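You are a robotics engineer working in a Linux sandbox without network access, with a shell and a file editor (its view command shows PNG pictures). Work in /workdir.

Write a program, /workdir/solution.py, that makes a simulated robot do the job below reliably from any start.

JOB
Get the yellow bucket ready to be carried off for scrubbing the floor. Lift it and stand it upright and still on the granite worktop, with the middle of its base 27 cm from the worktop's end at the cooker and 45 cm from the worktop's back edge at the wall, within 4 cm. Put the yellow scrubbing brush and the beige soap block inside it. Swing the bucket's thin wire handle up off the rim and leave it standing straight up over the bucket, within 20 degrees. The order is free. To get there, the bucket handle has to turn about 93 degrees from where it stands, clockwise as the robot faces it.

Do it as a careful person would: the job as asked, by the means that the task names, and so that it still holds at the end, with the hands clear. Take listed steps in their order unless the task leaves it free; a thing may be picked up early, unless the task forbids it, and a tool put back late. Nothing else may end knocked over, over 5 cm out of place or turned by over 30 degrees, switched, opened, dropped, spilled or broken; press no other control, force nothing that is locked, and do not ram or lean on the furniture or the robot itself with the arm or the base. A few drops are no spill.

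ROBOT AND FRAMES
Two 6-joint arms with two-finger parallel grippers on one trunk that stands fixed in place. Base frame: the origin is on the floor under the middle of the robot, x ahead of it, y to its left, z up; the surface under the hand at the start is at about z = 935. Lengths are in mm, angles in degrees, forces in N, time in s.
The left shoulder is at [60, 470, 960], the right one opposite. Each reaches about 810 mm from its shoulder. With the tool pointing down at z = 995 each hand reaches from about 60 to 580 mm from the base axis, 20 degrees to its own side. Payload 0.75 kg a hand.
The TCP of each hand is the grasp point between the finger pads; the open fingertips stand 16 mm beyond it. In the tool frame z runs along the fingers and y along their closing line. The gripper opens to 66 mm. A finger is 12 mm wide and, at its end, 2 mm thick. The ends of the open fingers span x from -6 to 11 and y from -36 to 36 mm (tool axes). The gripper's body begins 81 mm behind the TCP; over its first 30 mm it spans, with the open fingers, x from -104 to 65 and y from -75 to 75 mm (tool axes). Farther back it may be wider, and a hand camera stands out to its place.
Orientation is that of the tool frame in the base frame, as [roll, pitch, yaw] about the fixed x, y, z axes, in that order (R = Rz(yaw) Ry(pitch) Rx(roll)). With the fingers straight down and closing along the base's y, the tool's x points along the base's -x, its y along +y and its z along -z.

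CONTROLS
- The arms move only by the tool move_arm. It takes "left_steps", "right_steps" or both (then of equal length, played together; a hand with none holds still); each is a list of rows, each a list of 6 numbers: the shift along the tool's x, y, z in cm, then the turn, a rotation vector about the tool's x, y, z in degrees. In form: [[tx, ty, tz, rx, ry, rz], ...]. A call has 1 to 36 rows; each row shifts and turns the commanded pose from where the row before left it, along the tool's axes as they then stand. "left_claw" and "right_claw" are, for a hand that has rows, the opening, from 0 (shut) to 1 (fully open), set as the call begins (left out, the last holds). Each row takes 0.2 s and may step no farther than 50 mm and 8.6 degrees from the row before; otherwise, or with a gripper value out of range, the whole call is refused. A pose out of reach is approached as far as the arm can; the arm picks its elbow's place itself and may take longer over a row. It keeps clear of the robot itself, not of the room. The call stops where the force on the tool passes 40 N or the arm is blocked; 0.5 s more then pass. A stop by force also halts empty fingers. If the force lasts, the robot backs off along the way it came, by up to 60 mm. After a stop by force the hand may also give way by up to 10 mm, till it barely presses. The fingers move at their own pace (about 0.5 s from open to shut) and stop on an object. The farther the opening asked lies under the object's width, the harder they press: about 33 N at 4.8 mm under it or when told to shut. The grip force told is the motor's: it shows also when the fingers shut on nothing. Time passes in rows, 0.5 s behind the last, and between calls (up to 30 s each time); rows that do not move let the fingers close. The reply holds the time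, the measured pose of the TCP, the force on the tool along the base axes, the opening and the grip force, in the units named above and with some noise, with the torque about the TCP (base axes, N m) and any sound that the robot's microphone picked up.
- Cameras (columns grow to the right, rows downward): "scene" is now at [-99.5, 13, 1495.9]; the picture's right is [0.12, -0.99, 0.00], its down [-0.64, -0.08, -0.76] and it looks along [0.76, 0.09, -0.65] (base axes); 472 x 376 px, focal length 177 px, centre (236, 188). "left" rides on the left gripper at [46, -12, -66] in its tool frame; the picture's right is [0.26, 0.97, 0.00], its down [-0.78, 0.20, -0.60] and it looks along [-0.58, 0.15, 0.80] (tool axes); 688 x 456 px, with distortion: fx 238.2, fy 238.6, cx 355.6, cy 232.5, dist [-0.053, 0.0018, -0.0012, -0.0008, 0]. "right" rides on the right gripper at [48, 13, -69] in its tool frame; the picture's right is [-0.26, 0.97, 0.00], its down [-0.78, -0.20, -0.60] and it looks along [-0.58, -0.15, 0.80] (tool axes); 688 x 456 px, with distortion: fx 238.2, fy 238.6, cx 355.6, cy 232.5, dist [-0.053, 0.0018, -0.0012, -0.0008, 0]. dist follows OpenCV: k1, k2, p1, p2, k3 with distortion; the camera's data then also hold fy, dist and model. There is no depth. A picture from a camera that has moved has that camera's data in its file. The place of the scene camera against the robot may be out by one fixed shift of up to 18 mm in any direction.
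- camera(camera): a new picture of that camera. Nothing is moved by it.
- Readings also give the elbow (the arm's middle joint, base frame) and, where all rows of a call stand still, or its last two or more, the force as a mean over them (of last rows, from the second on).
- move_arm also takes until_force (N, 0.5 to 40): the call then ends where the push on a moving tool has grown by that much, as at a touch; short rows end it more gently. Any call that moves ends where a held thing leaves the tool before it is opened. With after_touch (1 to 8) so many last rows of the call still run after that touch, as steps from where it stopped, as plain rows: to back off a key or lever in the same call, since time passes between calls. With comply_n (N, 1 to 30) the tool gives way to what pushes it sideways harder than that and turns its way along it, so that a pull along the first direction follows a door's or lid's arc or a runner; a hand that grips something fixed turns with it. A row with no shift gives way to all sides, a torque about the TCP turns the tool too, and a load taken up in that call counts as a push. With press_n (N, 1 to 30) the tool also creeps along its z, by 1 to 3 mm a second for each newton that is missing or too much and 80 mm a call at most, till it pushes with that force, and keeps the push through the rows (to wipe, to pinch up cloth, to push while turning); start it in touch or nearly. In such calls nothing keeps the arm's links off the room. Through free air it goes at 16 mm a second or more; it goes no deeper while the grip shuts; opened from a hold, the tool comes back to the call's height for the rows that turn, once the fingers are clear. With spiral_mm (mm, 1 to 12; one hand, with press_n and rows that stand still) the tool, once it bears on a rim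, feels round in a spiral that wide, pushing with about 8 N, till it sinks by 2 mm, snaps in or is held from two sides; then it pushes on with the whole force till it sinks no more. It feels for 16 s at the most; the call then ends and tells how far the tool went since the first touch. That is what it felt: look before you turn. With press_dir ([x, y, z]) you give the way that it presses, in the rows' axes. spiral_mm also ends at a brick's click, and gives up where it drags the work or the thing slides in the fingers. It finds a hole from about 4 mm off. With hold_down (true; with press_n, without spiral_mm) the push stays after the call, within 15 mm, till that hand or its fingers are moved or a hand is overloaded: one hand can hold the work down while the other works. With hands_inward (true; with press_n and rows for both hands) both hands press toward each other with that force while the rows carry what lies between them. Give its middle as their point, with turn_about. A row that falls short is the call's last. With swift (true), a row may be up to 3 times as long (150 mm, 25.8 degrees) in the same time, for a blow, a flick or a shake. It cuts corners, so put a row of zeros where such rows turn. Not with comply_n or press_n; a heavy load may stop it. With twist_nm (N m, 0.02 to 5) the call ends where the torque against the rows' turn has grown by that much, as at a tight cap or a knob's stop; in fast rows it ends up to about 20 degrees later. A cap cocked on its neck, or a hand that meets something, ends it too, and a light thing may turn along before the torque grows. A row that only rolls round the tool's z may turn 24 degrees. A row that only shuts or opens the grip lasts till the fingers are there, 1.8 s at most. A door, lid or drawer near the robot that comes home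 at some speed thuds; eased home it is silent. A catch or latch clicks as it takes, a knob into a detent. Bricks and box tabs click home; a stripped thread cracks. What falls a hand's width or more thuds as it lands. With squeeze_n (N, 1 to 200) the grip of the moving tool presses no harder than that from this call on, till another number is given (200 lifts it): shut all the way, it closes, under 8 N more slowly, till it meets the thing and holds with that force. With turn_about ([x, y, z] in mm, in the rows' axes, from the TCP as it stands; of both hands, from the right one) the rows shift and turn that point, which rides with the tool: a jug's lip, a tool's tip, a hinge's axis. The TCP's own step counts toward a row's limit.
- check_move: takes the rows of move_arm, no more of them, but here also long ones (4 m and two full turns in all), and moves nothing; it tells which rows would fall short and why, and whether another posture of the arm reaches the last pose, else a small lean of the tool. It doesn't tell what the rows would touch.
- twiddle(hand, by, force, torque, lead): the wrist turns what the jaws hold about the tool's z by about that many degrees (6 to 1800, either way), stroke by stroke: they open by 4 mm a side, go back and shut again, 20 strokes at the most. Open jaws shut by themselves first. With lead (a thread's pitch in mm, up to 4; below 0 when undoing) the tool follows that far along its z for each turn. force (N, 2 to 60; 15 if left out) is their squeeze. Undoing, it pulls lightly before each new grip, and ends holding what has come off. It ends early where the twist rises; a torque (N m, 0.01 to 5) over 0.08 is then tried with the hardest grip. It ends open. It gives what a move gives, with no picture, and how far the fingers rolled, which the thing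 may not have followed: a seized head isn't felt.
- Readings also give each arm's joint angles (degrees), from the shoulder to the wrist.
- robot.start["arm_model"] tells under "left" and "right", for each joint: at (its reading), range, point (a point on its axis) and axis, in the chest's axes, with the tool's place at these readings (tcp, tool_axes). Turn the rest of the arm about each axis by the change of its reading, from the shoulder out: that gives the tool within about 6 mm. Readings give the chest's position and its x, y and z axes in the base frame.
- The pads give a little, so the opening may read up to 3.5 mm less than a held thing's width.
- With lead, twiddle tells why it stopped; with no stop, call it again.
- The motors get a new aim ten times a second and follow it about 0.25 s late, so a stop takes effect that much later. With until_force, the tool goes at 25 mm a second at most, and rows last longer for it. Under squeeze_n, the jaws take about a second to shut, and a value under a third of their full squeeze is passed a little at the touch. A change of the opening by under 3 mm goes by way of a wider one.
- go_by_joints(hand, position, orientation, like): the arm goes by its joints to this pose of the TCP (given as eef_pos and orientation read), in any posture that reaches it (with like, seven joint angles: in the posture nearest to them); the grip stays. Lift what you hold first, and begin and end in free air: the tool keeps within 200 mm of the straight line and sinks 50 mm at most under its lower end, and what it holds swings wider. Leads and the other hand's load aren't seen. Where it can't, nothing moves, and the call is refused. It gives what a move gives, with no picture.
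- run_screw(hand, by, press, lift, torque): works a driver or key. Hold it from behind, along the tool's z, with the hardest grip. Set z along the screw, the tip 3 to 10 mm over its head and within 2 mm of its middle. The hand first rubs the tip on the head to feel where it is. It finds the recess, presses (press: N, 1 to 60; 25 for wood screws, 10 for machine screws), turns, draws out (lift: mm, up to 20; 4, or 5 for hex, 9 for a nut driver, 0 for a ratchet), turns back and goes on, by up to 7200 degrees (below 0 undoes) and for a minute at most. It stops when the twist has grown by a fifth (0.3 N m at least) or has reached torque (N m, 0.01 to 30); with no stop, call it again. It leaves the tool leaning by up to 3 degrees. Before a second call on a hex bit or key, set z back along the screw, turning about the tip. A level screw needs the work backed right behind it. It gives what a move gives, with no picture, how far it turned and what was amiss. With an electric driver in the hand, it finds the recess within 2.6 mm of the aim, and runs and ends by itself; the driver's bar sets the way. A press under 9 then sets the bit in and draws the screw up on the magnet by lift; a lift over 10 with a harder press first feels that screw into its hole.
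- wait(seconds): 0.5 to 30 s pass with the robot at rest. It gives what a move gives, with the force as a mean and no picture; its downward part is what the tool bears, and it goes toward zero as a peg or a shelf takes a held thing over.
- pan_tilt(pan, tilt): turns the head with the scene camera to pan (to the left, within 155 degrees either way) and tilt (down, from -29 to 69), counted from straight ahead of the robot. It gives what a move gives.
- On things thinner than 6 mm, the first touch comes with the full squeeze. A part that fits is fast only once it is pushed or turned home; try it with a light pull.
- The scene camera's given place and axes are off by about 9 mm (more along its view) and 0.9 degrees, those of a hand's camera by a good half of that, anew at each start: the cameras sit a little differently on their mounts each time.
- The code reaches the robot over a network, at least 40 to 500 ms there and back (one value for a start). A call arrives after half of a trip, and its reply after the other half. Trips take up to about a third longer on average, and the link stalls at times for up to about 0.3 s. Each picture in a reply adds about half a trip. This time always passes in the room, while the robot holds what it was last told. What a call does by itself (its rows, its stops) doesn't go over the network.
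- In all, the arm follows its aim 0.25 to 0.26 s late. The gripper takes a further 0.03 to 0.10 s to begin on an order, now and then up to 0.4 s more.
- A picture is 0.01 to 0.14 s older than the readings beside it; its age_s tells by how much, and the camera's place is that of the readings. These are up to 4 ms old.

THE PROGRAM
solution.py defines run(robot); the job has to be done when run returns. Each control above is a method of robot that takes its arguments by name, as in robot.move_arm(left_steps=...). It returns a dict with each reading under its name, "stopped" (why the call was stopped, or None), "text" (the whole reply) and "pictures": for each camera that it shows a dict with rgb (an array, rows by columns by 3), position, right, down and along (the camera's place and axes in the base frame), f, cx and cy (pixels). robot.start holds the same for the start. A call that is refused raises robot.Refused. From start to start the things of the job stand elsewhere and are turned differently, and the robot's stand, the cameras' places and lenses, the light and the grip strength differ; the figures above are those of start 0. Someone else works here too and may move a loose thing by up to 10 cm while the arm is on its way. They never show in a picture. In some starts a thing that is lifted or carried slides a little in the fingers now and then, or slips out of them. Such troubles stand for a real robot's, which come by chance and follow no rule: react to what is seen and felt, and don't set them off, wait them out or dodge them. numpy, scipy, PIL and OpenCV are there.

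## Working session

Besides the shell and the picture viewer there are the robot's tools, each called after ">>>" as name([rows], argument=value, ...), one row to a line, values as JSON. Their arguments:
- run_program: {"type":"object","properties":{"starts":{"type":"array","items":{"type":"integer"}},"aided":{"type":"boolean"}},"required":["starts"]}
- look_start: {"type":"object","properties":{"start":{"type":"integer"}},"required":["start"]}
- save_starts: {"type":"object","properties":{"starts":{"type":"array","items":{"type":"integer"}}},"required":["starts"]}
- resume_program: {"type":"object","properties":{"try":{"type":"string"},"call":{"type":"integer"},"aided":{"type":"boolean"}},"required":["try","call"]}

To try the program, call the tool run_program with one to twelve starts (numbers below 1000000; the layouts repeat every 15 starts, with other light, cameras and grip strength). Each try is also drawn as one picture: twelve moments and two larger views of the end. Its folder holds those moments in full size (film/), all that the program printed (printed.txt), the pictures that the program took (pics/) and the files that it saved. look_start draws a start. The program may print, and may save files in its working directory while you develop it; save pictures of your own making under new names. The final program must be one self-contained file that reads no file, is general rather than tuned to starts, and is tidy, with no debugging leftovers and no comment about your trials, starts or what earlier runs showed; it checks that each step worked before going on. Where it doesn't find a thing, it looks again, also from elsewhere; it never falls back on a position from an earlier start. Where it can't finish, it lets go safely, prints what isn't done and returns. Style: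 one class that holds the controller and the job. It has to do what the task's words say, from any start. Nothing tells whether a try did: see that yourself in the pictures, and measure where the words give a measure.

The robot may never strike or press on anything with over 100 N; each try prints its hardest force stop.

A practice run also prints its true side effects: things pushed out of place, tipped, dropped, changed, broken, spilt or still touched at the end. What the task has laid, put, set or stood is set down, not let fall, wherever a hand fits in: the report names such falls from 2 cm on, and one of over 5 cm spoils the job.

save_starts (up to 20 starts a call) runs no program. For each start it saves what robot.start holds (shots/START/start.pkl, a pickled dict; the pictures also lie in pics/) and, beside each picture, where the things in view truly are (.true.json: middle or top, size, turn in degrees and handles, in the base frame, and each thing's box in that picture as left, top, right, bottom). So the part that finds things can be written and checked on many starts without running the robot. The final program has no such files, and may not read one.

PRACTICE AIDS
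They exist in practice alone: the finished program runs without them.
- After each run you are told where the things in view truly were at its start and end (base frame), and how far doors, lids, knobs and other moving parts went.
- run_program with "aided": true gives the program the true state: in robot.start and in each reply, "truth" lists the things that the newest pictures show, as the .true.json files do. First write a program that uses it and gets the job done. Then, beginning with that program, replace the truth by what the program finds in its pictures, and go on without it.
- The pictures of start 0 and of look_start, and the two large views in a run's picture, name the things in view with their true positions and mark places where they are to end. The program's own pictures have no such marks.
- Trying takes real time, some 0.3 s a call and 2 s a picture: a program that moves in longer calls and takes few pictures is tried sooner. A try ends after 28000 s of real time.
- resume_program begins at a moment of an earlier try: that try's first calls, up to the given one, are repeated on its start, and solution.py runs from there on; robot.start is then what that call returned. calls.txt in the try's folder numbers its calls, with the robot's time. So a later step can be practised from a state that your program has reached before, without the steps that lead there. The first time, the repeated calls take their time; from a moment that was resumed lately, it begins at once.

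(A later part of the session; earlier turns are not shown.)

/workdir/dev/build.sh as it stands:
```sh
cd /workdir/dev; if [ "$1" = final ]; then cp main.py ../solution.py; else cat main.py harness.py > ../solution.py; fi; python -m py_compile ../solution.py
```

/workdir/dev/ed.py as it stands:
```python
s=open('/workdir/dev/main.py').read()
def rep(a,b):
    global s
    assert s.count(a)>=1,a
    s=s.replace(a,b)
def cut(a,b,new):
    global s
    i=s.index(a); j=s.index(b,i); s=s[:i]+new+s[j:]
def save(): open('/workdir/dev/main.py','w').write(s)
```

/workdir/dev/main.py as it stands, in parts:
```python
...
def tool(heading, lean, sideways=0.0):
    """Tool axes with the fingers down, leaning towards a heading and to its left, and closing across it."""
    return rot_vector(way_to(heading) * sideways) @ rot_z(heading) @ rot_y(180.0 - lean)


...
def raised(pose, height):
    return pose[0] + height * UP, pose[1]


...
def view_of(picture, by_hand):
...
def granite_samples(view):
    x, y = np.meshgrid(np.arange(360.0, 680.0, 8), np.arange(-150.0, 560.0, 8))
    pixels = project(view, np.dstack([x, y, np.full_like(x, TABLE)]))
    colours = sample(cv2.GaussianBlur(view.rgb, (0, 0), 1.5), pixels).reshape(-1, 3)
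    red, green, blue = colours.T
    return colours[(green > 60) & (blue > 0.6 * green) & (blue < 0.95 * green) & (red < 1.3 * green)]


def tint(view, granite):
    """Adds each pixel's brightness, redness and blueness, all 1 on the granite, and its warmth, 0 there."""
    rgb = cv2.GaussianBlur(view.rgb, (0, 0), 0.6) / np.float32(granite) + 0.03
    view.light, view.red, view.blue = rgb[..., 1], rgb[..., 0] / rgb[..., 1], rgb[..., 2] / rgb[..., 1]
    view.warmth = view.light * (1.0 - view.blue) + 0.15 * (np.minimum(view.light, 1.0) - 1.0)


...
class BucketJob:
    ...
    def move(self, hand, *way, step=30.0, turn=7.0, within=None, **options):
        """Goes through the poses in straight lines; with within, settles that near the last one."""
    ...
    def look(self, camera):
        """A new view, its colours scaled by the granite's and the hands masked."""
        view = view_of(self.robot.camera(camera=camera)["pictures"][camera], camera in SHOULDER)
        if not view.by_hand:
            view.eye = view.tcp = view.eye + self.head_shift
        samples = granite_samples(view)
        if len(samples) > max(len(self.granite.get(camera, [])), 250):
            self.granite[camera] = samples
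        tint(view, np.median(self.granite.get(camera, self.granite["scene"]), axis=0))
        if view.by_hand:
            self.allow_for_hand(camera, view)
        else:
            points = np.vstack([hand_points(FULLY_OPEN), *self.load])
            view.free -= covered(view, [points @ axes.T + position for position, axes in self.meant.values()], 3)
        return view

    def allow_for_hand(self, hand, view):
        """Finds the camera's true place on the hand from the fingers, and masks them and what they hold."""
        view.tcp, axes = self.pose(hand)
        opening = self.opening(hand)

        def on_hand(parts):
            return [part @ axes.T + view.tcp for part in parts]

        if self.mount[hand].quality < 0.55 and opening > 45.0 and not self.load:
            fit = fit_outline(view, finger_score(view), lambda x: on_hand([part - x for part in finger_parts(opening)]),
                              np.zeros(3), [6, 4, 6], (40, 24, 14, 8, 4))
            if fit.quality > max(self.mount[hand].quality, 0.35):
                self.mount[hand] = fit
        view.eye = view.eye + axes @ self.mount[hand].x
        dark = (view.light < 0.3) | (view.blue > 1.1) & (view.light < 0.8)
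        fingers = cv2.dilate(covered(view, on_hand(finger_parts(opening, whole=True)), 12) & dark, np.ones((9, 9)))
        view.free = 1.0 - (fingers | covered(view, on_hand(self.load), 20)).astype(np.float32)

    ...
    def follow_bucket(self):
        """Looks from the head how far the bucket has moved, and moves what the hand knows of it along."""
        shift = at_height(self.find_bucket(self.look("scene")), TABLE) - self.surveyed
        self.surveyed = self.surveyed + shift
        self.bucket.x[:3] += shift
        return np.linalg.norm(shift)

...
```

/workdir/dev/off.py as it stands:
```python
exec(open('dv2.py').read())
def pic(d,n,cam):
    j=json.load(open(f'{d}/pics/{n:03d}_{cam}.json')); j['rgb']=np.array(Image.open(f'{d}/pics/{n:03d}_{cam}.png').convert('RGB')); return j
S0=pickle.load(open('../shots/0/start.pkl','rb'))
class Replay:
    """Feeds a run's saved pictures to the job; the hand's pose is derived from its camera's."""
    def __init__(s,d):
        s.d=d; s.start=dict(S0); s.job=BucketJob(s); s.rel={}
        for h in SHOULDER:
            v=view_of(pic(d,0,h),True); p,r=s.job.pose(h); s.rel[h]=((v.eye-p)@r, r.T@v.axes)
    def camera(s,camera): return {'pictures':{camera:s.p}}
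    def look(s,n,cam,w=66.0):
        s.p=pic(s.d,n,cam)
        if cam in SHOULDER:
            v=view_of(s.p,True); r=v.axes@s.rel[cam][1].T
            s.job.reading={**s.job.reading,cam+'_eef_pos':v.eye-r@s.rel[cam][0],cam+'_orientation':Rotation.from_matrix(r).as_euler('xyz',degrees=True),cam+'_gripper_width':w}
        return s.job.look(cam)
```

```bash
cd /workdir/dev; cat > e13.py <<'E'
exec(open('ed.py').read())
rep('''        tint(view, np.median(self.granite.get(camera, self.granite["scene"]), axis=0))
''','''        if "scene" not in self.granite:
            raise RuntimeError("the granite is not to be seen")
        tint(view, np.median(self.granite.get(camera, self.granite["scene"]), axis=0))
''')
rep('''    def allow_for_hand(self, hand, view):
''','''    def learn_colours(self):
        """Shows each camera the granite, since each has its own colour cast. The right hand has to turn to it."""
        self.look("scene")
        self.look("left")
        self.move("right", raised((self.home["right"][0], tool(50.0, 42.0)), 100.0))
        self.look("right")

    def allow_for_hand(self, hand, view):
''')
rep('''        self.look("scene")
        self.look("left")
        for steps_left''','''        with contextlib.suppress(RuntimeError, self.robot.Refused):
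            self.learn_colours()
        for steps_left''')
save()
E
python e13.py; diff main_v12.py main.py; bash build.sh; cat sim.py | head -60
```

```text
741a742,743
>         if "scene" not in self.granite:
>             raise RuntimeError("the granite is not to be seen")
749a752,758
>     def learn_colours(self):
>         """Shows each camera the granite, since each has its own colour cast. The right hand has to turn to it."""
>         self.look("scene")
>         self.look("left")
>         self.move("right", raised((self.home["right"][0], tool(50.0, 42.0)), 100.0))
>         self.look("right")
> 
1331,1332c1340,1341
<         self.look("scene")
<         self.look("left")
---
>         with contextlib.suppress(RuntimeError, self.robot.Refused):
>             self.learn_colours()
exec(open('dv2.py').read())
import io, contextlib, collections
START=pickle.load(open('../shots/0/start.pkl','rb'))
class R:
    start=START
    class Refused(Exception): pass
class J(BucketJob):
    def setup(s,seed):
        g=s.g=np.random.default_rng(seed); U=g.uniform
        s.corner=np.array([g.choice([285.,335.]),g.choice([-270.,-220.,-170.]),TABLE]); c=s.corner
        s.T={'bucket':np.r_[c+[U(95,260),U(80,195),0],U(-180,180),0,0]}
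        while True:
            a=np.r_[c+[U(29,240),U(470,590),0],U(-180,180),0,0]; b=np.r_[c+[U(190,330),U(460,635),0],U(-180,180),0,0]
            if s.clear(a,b): break
        s.T['soap'],s.T['brush']=a,b
        s.truetilt={h:g.normal(0,3,2).clip(-7,7) for h in SHOULDER}; s.off=np.r_[g.normal(0,10,2),0]
        s.victim=g.choice(['bucket','soap','brush','none']); s.when=g.integers(0,3) if s.victim=='bucket' else 0
        s.log=[]; s.w=66; s.mingap=99; s.nstep=0
    def clear(s,a,b):
        pts=lambda x,l:np.array([x[:3]+way_to(x[3])*t for t in np.linspace(-l,l,7)])
        return np.linalg.norm(pts(a,20)[:,None]-pts(b,55),axis=2).min()>75
    def look(s,c): pass
    def play(s,hand,aims,opening=None,**k): s.told[hand]=aims[-1]
    def settle(s,*a): pass
    def pose(s,hand): return s.meant[hand] if hasattr(s,"meant") else BucketJob.pose(s,hand)
    def seen(s,n): return s.T[n]+np.r_[s.off+s.head_shift,0,0,0]
    def find_bucket(s,v): return s.seen('bucket')[:3]
    def vote(s,w): s.votes=-(wrap(AROUND-s.T['bucket'][3])/w)**2
    def take_in(s,v):
        s.surveyed=s.find_bucket(v); s.vote(8); s.bucket.x=np.r_[s.surveyed,s.T['bucket'][3],0,0]
        c=s.corner+s.off+s.head_shift; s.front,s.goal=c[0],c+[165,270,0]
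        for t in s.outside:
            if t is not s.held: t.x=s.seen(t.name)
    def disturb(s,thing):
        if thing.name==s.victim:
            s.when-=1
            if s.when==-1:
                for _ in range(50):
                    x=s.T[thing.name].copy(); x[:3]+=way_to(s.g.uniform(0,360))*s.g.uniform(60,100); r=x[:3]-s.corner
                    m=85 if thing is s.bucket else 45
                    oth={**s.T,thing.name:x}; out=[t.name for t in s.outside]
                    if r[0]>m and r[1]>m and r[1]<680 and all(apart(oth['bucket'],oth[n])>(165 if n=='brush' else 135) for n in out) and (len(out)<2 or s.clear(oth['soap'],oth['brush'])):
                        s.T[thing.name]=x; s.log.append(f'MOVED {thing.name}'); return
    def look_closer(s,hand,thing,all_round=False):
        before=thing.x; thing.x=s.T[thing.name].copy(); s.tilt[hand]=s.truetilt[hand]+s.g.normal(0,.6,2)
        if thing is s.bucket: s.vote(4); s.mismatch=thing.x[:3]-s.surveyed
        return apart(before,thing.x)
    def close_in(s,hand,thing,*a): s.disturb(thing); BucketJob.close_in(s,hand,thing,*a)
    def seek(s,thing):
        p=s.lookout(thing.x[:2])
        if p is None: s.log.append('no lookout')
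        else: s.travel('left',p)
        s.look_closer('left',thing); return True
    def pinch(s,hand,force=0): s.w=s.want; return s.w
    def release(s,*a): s.w=66
    def opening(s,hand): return s.w
    def fit_grip(s): return s.bucket.x
    def carry(s,hand,way,plumb=False):
        BucketJob.carry(s,hand,way,plumb); d=way[-1][1]@way[0][1].T; turn=math.degrees(math.atan2(d[1,0],d[0,0]))
        b=s.T['bucket']; b[:2]=(way[-1][0]+rot_z(turn)@(b[:3]-way[0][0]))[:2]; b[3]+=turn; s.log.append(hand[0].upper() if not plumb else 'haul')
```

>>> run_program(starts=[9001,9014,9007])

```text
start 9001: the program ran to its end; ended at 237 s after 124 calls; force stops 0; side effects: none; picture: runs/042_start9001/film.png
truly, at the start (base frame, mm): bucket middle [543.0, -84.0, 1055.0], turned -90.0 degrees; far worktop top [460.0, 170.0, 949.0], turned -90.0 degrees; scrubbing brush middle [543.0, 310.0, 991.0], turned -1.0 degrees; soap block middle [385.0, 255.0, 968.0], turned -176.0 degrees; bucket handle middle [437.0, -85.0, 1139.0], turned to 93.0 degrees (shut 93.0, open -93.0); front left burner knob middle [268.0, -473.0, 832.0], turned to 0.0 degrees (shut 0.0, open 180.0); back left burner knob middle [268.0, -545.0, 832.0], turned to 0.0 degrees (shut 0.0, open 180.0); oven dial middle [268.0, -340.0, 832.0], turned to 0.0 degrees (shut 0.0, open 240.0); cooker glass lid middle [492.0, -675.0, 940.0], turned to -0.0 degrees (shut 0.0, open 90.0); middle burner knob middle [268.0, -618.0, 832.0], turned to 0.0 degrees (shut 0.0, open 180.0); coffee cup middle [692.0, 636.0, 1196.0], turned 71.0 degrees
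truly, at the end (base frame, mm): bucket middle [454.0, 52.0, 1055.0], turned -121.0 degrees; far worktop top [460.0, 170.0, 949.0], turned -90.0 degrees; scrubbing brush middle [456.0, 55.0, 1032.0], turned -54.0 degrees; bucket handle middle [452.0, 53.0, 1251.0], turned to 1.2 degrees (shut 93.0, open -93.0); front left burner knob middle [268.0, -473.0, 832.0], turned to 0.0 degrees (shut 0.0, open 180.0); back left burner knob middle [268.0, -545.0, 832.0], turned to 0.0 degrees (shut 0.0, open 180.0); oven dial middle [268.0, -340.0, 832.0], turned to 0.0 degrees (shut 0.0, open 240.0); cooker glass lid middle [492.0, -675.0, 940.0], turned to -0.0 degrees (shut 0.0, open 90.0); middle burner knob middle [268.0, -618.0, 832.0], turned to 0.0 degrees (shut 0.0, open 180.0); coffee cup middle [692.0, 636.0, 1196.0], turned 71.0 degrees
truly, parts that move: bucket handle turns from 93 (shut) to -93 (open) degrees: 93 at the start, 0.1 to 93 on the way, 1.2 at the end; front left burner knob turns from 0 (shut) to 180 (open) degrees: 0 at the start, 0 to 0 on the way, 0 at the end; back left burner knob turns from 0 (shut) to 180 (open) degrees: 0 at the start, 0 to 0 on the way, 0 at the end; oven dial turns from 0 (shut) to 240 (open) degrees: 0 at the start, 0 to 0 on the way, 0 at the end; cooker glass lid turns from 0 (shut) to 90 (open) degrees: -0 at the start, -0 to -0 on the way, -0 at the end; middle burner knob turns from 0 (shut) to 180 (open) degrees: 0 at the start, 0 to 0 on the way, 0 at the end; top green drawer slides from 0 (shut) to 390 (open) mm: 0 at the start, 0 to 0 on the way, 0 at the end
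Trying again: stopped in row 7 (left hand): the held thing left the tool; the commanded pose is now the measured one
floor 308 [ 36. 125.]
floor 328 [ 63. 505.]
The bucket stands ready.

start 9014: the program ran to its end; ended at 274 s after 131 calls; force stops 0; side effects: none; picture: runs/042_start9014/film.png
truly, at the start (base frame, mm): bucket middle [480.0, -69.0, 1055.0], turned 90.0 degrees; far worktop top [510.0, 220.0, 949.0], turned -90.0 degrees; scrubbing brush middle [530.0, 324.0, 991.0], turned 20.0 degrees; soap block middle [392.0, 309.0, 968.0], turned 84.0 degrees; back left burner knob middle [318.0, -495.0, 832.0], turned to 0.0 degrees (shut 0.0, open 180.0); front left burner knob middle [318.0, -423.0, 832.0], turned to 0.0 degrees (shut 0.0, open 180.0); middle burner knob middle [318.0, -568.0, 832.0], turned to 0.0 degrees (shut 0.0, open 180.0); cooker glass lid middle [542.0, -625.0, 940.0], turned to -0.0 degrees (shut 0.0, open 90.0); oven dial middle [318.0, -290.0, 832.0], turned to 0.0 degrees (shut 0.0, open 240.0); oven light button middle [323.0, -700.0, 850.0], slid to -0.0 (shut 0.0, open 3.0)
truly, at the end (base frame, mm): bucket middle [506.0, 98.0, 1055.0], turned -167.0 degrees; far worktop top [510.0, 220.0, 949.0], turned -90.0 degrees; scrubbing brush middle [503.0, 101.0, 1032.0], turned -43.0 degrees; soap block middle [502.0, 101.0, 971.0], turned 134.0 degrees; bucket handle middle [506.0, 97.0, 1251.0], turned to -0.3 degrees (shut 93.0, open -93.0); back left burner knob middle [318.0, -495.0, 832.0], turned to 0.0 degrees (shut 0.0, open 180.0); front left burner knob middle [318.0, -423.0, 832.0], turned to 0.0 degrees (shut 0.0, open 180.0); middle burner knob middle [318.0, -568.0, 832.0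], turned to 0.0 degrees (shut 0.0, open 180.0); cooker glass lid middle [542.0, -625.0, 940.0], turned to -0.0 degrees (shut 0.0, open 90.0); oven dial middle [318.0, -290.0, 832.0], turned to 0.0 degrees (shut 0.0, open 240.0); oven light button middle [323.0, -700.0, 850.0], slid to -0.0 (shut 0.0, open 3.0)
truly, parts that move: back left burner knob turns from 0 (shut) to 180 (open) degrees: 0 at the start, 0 to 0 on the way, 0 at the end; front left burner knob turns from 0 (shut) to 180 (open) degrees: 0 at the start, 0 to 0 on the way, 0 at the end; middle burner knob turns from 0 (shut) to 180 (open) degrees: 0 at the start, 0 to 0 on the way, 0 at the end; cooker glass lid turns from 0 (shut) to 90 (open) degrees: -0 at the start, -0 to -0 on the way, -0 at the end; oven dial turns from 0 (shut) to 240 (open) degrees: 0 at the start, 0 to 0 on the way, 0 at the end; oven light button slides from 0 (shut) to 3 (open) mm: -0 at the start, -0 to -0 on the way, -0 at the end; bucket handle turns from 93 (shut) to -93 (open) degrees: 93 at the start, -1.7 to 93 on the way, -0.3 at the end; top green drawer slides from 0 (shut) to 390 (open) mm: 0 at the start, 0 to 0 on the way, 0 at the end
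Trying again: the bucket has been moved
floor 328 [ 38. 118.]
floor 319 [ 57. 468.]
The bucket stands ready.

start 9007: the program ran to its end; ended at 195 s after 100 calls; force stops 0; side effects: none; picture: runs/042_start9007/film.png
truly, at the start (base frame, mm): bucket middle [381.0, -35.0, 1055.0], turned 76.0 degrees; far worktop top [460.0, 220.0, 949.0], turned -90.0 degrees; scrubbing brush middle [505.0, 462.0, 991.0], turned 56.0 degrees; soap block middle [314.0, 333.0, 968.0], turned -60.0 degrees; back left burner knob middle [268.0, -495.0, 832.0], turned to 0.0 degrees (shut 0.0, open 180.0); cooker glass lid middle [492.0, -625.0, 940.0], turned to -0.0 degrees (shut 0.0, open 90.0); front left burner knob middle [268.0, -423.0, 832.0], turned to 0.0 degrees (shut 0.0, open 180.0); middle burner knob middle [268.0, -568.0, 832.0], turned to 0.0 degrees (shut 0.0, open 180.0); oven dial middle [268.0, -290.0, 832.0], turned to 0.0 degrees (shut 0.0, open 240.0); coffee cup middle [692.0, 686.0, 1196.0], turned 71.0 degrees
truly, at the end (base frame, mm): bucket middle [452.0, 104.0, 1055.0], turned 170.0 degrees; far worktop top [460.0, 220.0, 949.0], turned -90.0 degrees; scrubbing brush middle [449.0, 103.0, 1032.0], turned -49.0 degrees; soap block middle [442.0, 105.0, 971.0], turned 131.0 degrees; bucket handle middle [452.0, 99.0, 1251.0], turned to -2.8 degrees (shut 93.0, open -93.0); back left burner knob middle [268.0, -495.0, 832.0], turned to 0.0 degrees (shut 0.0, open 180.0); cooker glass lid middle [492.0, -625.0, 940.0], turned to -0.0 degrees (shut 0.0, open 90.0); front left burner knob middle [268.0, -423.0, 832.0], turned to 0.0 degrees (shut 0.0, open 180.0); middle burner knob middle [268.0, -568.0, 832.0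], turned to 0.0 degrees (shut 0.0, open 180.0); oven dial middle [268.0, -290.0, 832.0], turned to 0.0 degrees (shut 0.0, open 240.0); coffee cup middle [692.0, 686.0, 1196.0], turned 71.0 degrees
truly, parts that move: back left burner knob turns from 0 (shut) to 180 (open) degrees: 0 at the start, 0 to 0 on the way, 0 at the end; cooker glass lid turns from 0 (shut) to 90 (open) degrees: -0 at the start, -0 to -0 on the way, -0 at the end; front left burner knob turns from 0 (shut) to 180 (open) degrees: 0 at the start, 0 to 0 on the way, 0 at the end; middle burner knob turns from 0 (shut) to 180 (open) degrees: 0 at the start, 0 to 0 on the way, 0 at the end; oven dial turns from 0 (shut) to 240 (open) degrees: 0 at the start, 0 to 0 on the way, 0 at the end; bucket handle turns from 93 (shut) to -93 (open) degrees: 93 at the start, -2.8 to 93 on the way, -2.8 at the end; top green drawer slides from 0 (shut) to 390 (open) mm: 0 at the start, 0 to 0 on the way, 0 at the end
floor 358 [29. 96.]
floor 359 [ 65. 499.]
The bucket stands ready.
```

```bash
cd /workdir/dev; cat > o7.py <<'E'
exec(open('off.py').read())
import os
ds=[d for a in sys.argv[1:] for d in sorted(glob.glob(f'/workdir/runs/{a}*'))]
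ims=[]
for d in ds:
    best=[]
    fs=sorted(glob.glob(d+'/pics/*_right.png'))[1:]
    for f in fs:
        n=int(os.path.basename(f)[:3]); s=granite_samples(view_of(pic(d,n,'right'),True)); m=np.median(s,0) if len(s) else np.ones(3)
        best.append(f'{len(s)}:{m[0]/m[1]:.2f}/{m[2]/m[1]:.2f}/{m[1]:.0f}')
    print(d[-9:],' '.join(best[:5])); ims.append(Image.open(fs[0]).convert('RGB').resize((458,304)))
m=Image.new('RGB',(458*3,304*((len(ims)+2)//3)))
for i,t in enumerate(ims): m.paste(t,((i%3)*458,(i//3)*304))
m.save('m.png')
E
python o7.py 042; for s in 9001 9014 9007; do grep -E "fit|TROUBLE|mounts|plan_" ../runs/042_start$s/trace.txt | head -12 | cut -c1-120; tail -1 ../runs/042_start$s/trace.txt; done; grep -n -B12 -A12 "held thing" ../runs/042_start9001/trace.txt | cut -c1-140
```

```text
start9001 2027:1.15/0.73/148 27:1.21/0.69/97 28:1.22/0.69/95
start9007 412:1.16/0.68/89
start9014 1043:1.03/0.75/143 1760:1.03/0.77/150 1822:1.03/0.76/143 1438:1.03/0.76/149
#6 fit bucket q0.93 [530 -72 969 -119 -0 0]
#6 fit bucket q0.93 [530 -72 949 -119 -0 0]
#6 fit soap q0.97 [377 263 949 6 0 -0]
#6 fit brush q0.97 [529 318 949 1 0 -0]
#6 plan_rim_carry -> ('right', [290, 40, -1, 0], -30)
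#8 fit bucket q0.74 [543 -86 954 -181 -4 1]
#11 fit bucket q0.48 [545 -89 946 -182 -6 2]
#11 plan_rim_carry -> ('right', [290, 40, -1, 0], -30)
#20 fit bucket q0.87 [385 52 949 153 -0 0]
#20 fit soap q0.97 [386 253 949 5 0 -0]
#20 fit brush q0.97 [537 307 949 1 0 -0]
#22 fit bucket q0.74 [391 56 947 153 -3 1]
#124 mounts [(([-0., 2., -4]), 0.67), (([3., -1., -3]), 0.62)]
#6 fit bucket q0.93 [449 -75 930 -118 0 0]
#6 fit bucket q0.93 [449 -75 949 -119 0 -0]
#6 fit soap q0.97 [369 298 949 85 -0 0]
#6 fit brush q0.96 [497 309 949 19 0 -0]
#6 plan_rim_carry -> ('right', [140, -40, 1, 0], 70)
#8 fit bucket q0.86 [530 -46 945 -13 0 1]
#10 TROUBLE in carry_by_rim: the bucket has been moved
#12 fit bucket q0.94 [526 -36 949 -3 0 -0]
#12 fit soap q0.97 [369 298 949 85 0 -0]
#12 fit brush q0.96 [497 309 949 20 0 -0]
#12 plan_rim_carry -> ('right', [160, -50, -1, 0], 50)
#14 fit bucket q0.95 [554 -26 949 -8 1 0]
#131 mounts [(([-3., -1., 5]), 0.66), (([-2., 4., -2]), 0.66)]
#6 fit bucket q0.92 [365 -28 932 -119 0 0]
#6 fit bucket q0.92 [365 -28 949 -120 0 0]
#6 fit soap q0.97 [302 335 949 118 0 -0]
#6 fit brush q0.97 [484 460 949 56 0 -0]
#6 plan_rim_carry -> ('left', [140, 40, -1, 0], 90)
#8 fit bucket q0.70 [372 -36 949 -7 1 2]
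#12 fit bucket q0.70 [374 -37 947 -11 1 2]
#12 plan_rim_carry -> ('left', [140, 40, -1, 0], 100)
#21 fit bucket q0.93 [373 76 949 87 -0 -0]
#21 fit soap q0.97 [307 330 949 118 0 -0]
#21 fit brush q0.96 [488 453 949 56 0 -0]
#23 fit bucket q0.95 [376 74 950 83 -1 1]
#100 mounts [(([-8., 4., 4]), 0.69), (([2., -1., 3]), 0.61)]
31-#24 l16 [355 276 1136] e=[1 1 2] w=66.1 
32-#25 fit soap q0.82 [394 259 945 5 -4 0]
33-#25 plan_pick -> ((5.2), 15, -5)
34-#26 l9 [371 261 1050] e=[1 2 0] w=66.1 
35-#27 fit soap q0.88 [393 257 947 5 -4 1]
36-#28 l5 [380 258 1008] e=[-1 1 -0] w=66.1 
37-#29 fit soap q0.87 [392 256 947 4 -4 2]
38-#30 l4 [391 258 974] e=[2 2 0] w=66.1 
39-#31 l2 [391 257 973] e=[1 1 -1] w=66.1 
40-#32 fit soap q0.88 [391 255 947 3 -4 1]
41-#33 l4 [391 256 973] e=[1 0 -1] w=52.8 
42-#34 l5 [390 256 1021] e=[0 -0 -3] w=52.8 
43:#35 l31 [401 335 1116] e=[29 257 -118] w=0.0 stopped in row 7 (left hand): the held thing left the tool; the comman
44:#35 TROUBLE in stow: stopped in row 7 (left hand): the held thing left the tool; the commanded pose is now the measured one
45-#35 clear_hand []
46-#36 l4 [401 334 1115] e=[0 -1 -1] w=0.0 
47-#37 l4 [402 334 1114] e=[0 -1 -2] w=65.8 
48-#38 l7 [364 338 1184] e=[2 -0 -2] w=65.8 
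49-#39 l13 [304 471 1155] e=[4 1 -3] w=65.8 
50-#40 fit bucket q0.87 [389 55 949 152 -0 0]
51-#40 fit soap q0.91 [403 268 949 184 0 -0]
52-#40 fit brush q0.95 [540 309 949 1 0 -0]
53-#40 goal [449 53] bucket [389 55] handle [154 3] up False
54-#40 stow ['soap']
55-#41 l20 [354 102 1220] e=[3 1 -1] w=65.8 
56-#42 fit bucket q0.82 [391 56 948 154 -3 1]
```

View /workdir/dev/m.png

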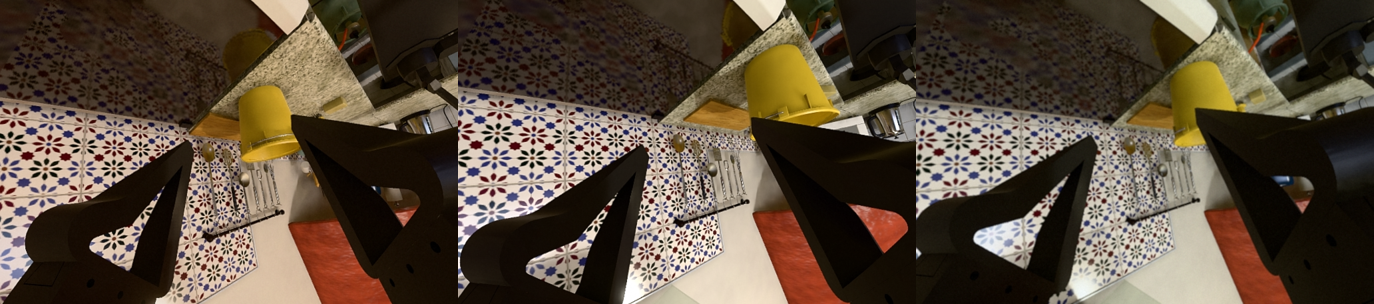

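```bash
cd /workdir/dev; export OMP_NUM_THREADS=1; cp main.py main_v13.py; (python sim.py 0 12 | tail -5) & (python p3.py 0 1 2 3 4 5 6 | cut -c1-150) & (python p3.py 7 8 9 10 11 12 13 14 | cut -c1-150); wait; bash build.sh final; cmp main.py ../solution.py && echo final; awk 'length>120' ../solution.py | wc -l; python -m pyflakes ../solution.py 2>&1 | head
```

```text
ok 12 of 12 steps [(4, 6), (5, 4), (6, 1), (7, 1)]
0 r [25 28/28] [27 29/29] l [26 34/34] [25 33/33] soap [18 43/43] [16 43/43] [9 38/40] [31 34/34] [9 43/43] [18 43/43] brush [18 43/43] [25 27/27] [29
1 r [19 34/34] [28 33/33] soap [22 43/43] [17 43/43] [15 23/23] [33 11/23] [9 43/43] [22 43/43] brush [22 43/43] [15 43/43] [7 52/52] [16 35/35] [8 43
2 r [21 28/28] [26 29/29] l [17 39/43] [21 24/24] soap [18 43/43] [18 43/43] [7 47/47] [35 35/35] [10 43/43] [18 43/43] brush [18 43/43] [24 28/28] [2
3 r [24 34/34] [19 33/33] l [19 34/34] [27 33/33] soap [21 43/43] [18 43/43] [13 15/15] [33 8/15] [6 43/43] [21 43/43] brush [21 43/43] [15 43/43] [9 
4 r [22 34/34] [19 33/33] l [17 34/34] [27 33/33] soap [21 43/43] [18 31/31] [14 31/31] [27 25/25] [6 43/43] [21 43/43] brush [21 43/43] [17 43/43] [9
5 l [27 28/28] [19 29/29] l [24 34/34] [17 33/33] soap [21 43/43] [16 43/43] [7 28/28] [32 22/22] [6 43/43] [21 43/43] brush [21 43/43] [17 43/43] [14
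6 r [23 34/34] [25 33/33] soap [20 43/43] [16 43/43] [18 27/27] [30 35/35] [11 43/43] [20 43/43] brush [20 43/43] [18 43/43] [16 46/46] [22 35/35] [10
7 l [24 34/34] [30 33/33] soap [20 43/43] [20 43/43] [25 29/29] [35 35/35] [11 43/43] [20 43/43] brush [20 43/43] [21 43/43] [12 52/52] [19 35/35] [10
8 r [23 34/34] [24 33/33] l [19 34/34] [27 33/33] soap [19 43/43] [17 43/43] [29 30/30] [34 24/24] [8 43/43] [19 43/43] brush [19 43/43] [18 43/43] [1
9 r [22 28/28] [27 29/29] l [25 34/34] [17 33/33] soap [20 43/43] [17 42/42] [14 38/42] [25 26/26] [7 43/43] [20 43/43] brush [20 43/43] [19 43/43] [8
10 r [24 34/34] [29 20/20] soap [21 43/43] [17 43/43] [27 32/32] [32 26/26] [9 43/43] [21 43/43] brush [21 43/43] [20 43/43] [9 49/49] [20 35/35] [8 4
11 r [19 34/34] [26 33/33] soap [22 43/43] [15 43/43] [22 44/44] [32 29/29] [8 43/43] [22 43/43] brush [22 43/43] [24 30/30] [21 30/30] [19 23/23] [8 
12 l [25 28/28] [19 29/29] l [26 34/34] [21 33/33] soap [21 43/43] [20 43/43] [7 49/49] [32 35/35] [10 43/43] [21 43/43] brush [21 43/43] [18 43/43] [
13 r [22 34/34] [25 33/33] soap [20 43/43] [18 43/43] [8 49/49] [31 35/35] [11 43/43] [20 43/43] brush [20 43/43] [15 43/43] [17 44/44] [24 35/35] [10
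14 r [22 34/34] [23 33/33] l [18 34/34] [26 33/33] soap [19 43/43] [17 43/43] [16 12/12] [31 -1/-1] [8 43/43] [19 43/43] brush [19 43/43] [15 40/40] [
final
0
python3.13: No module named pyflakes
```

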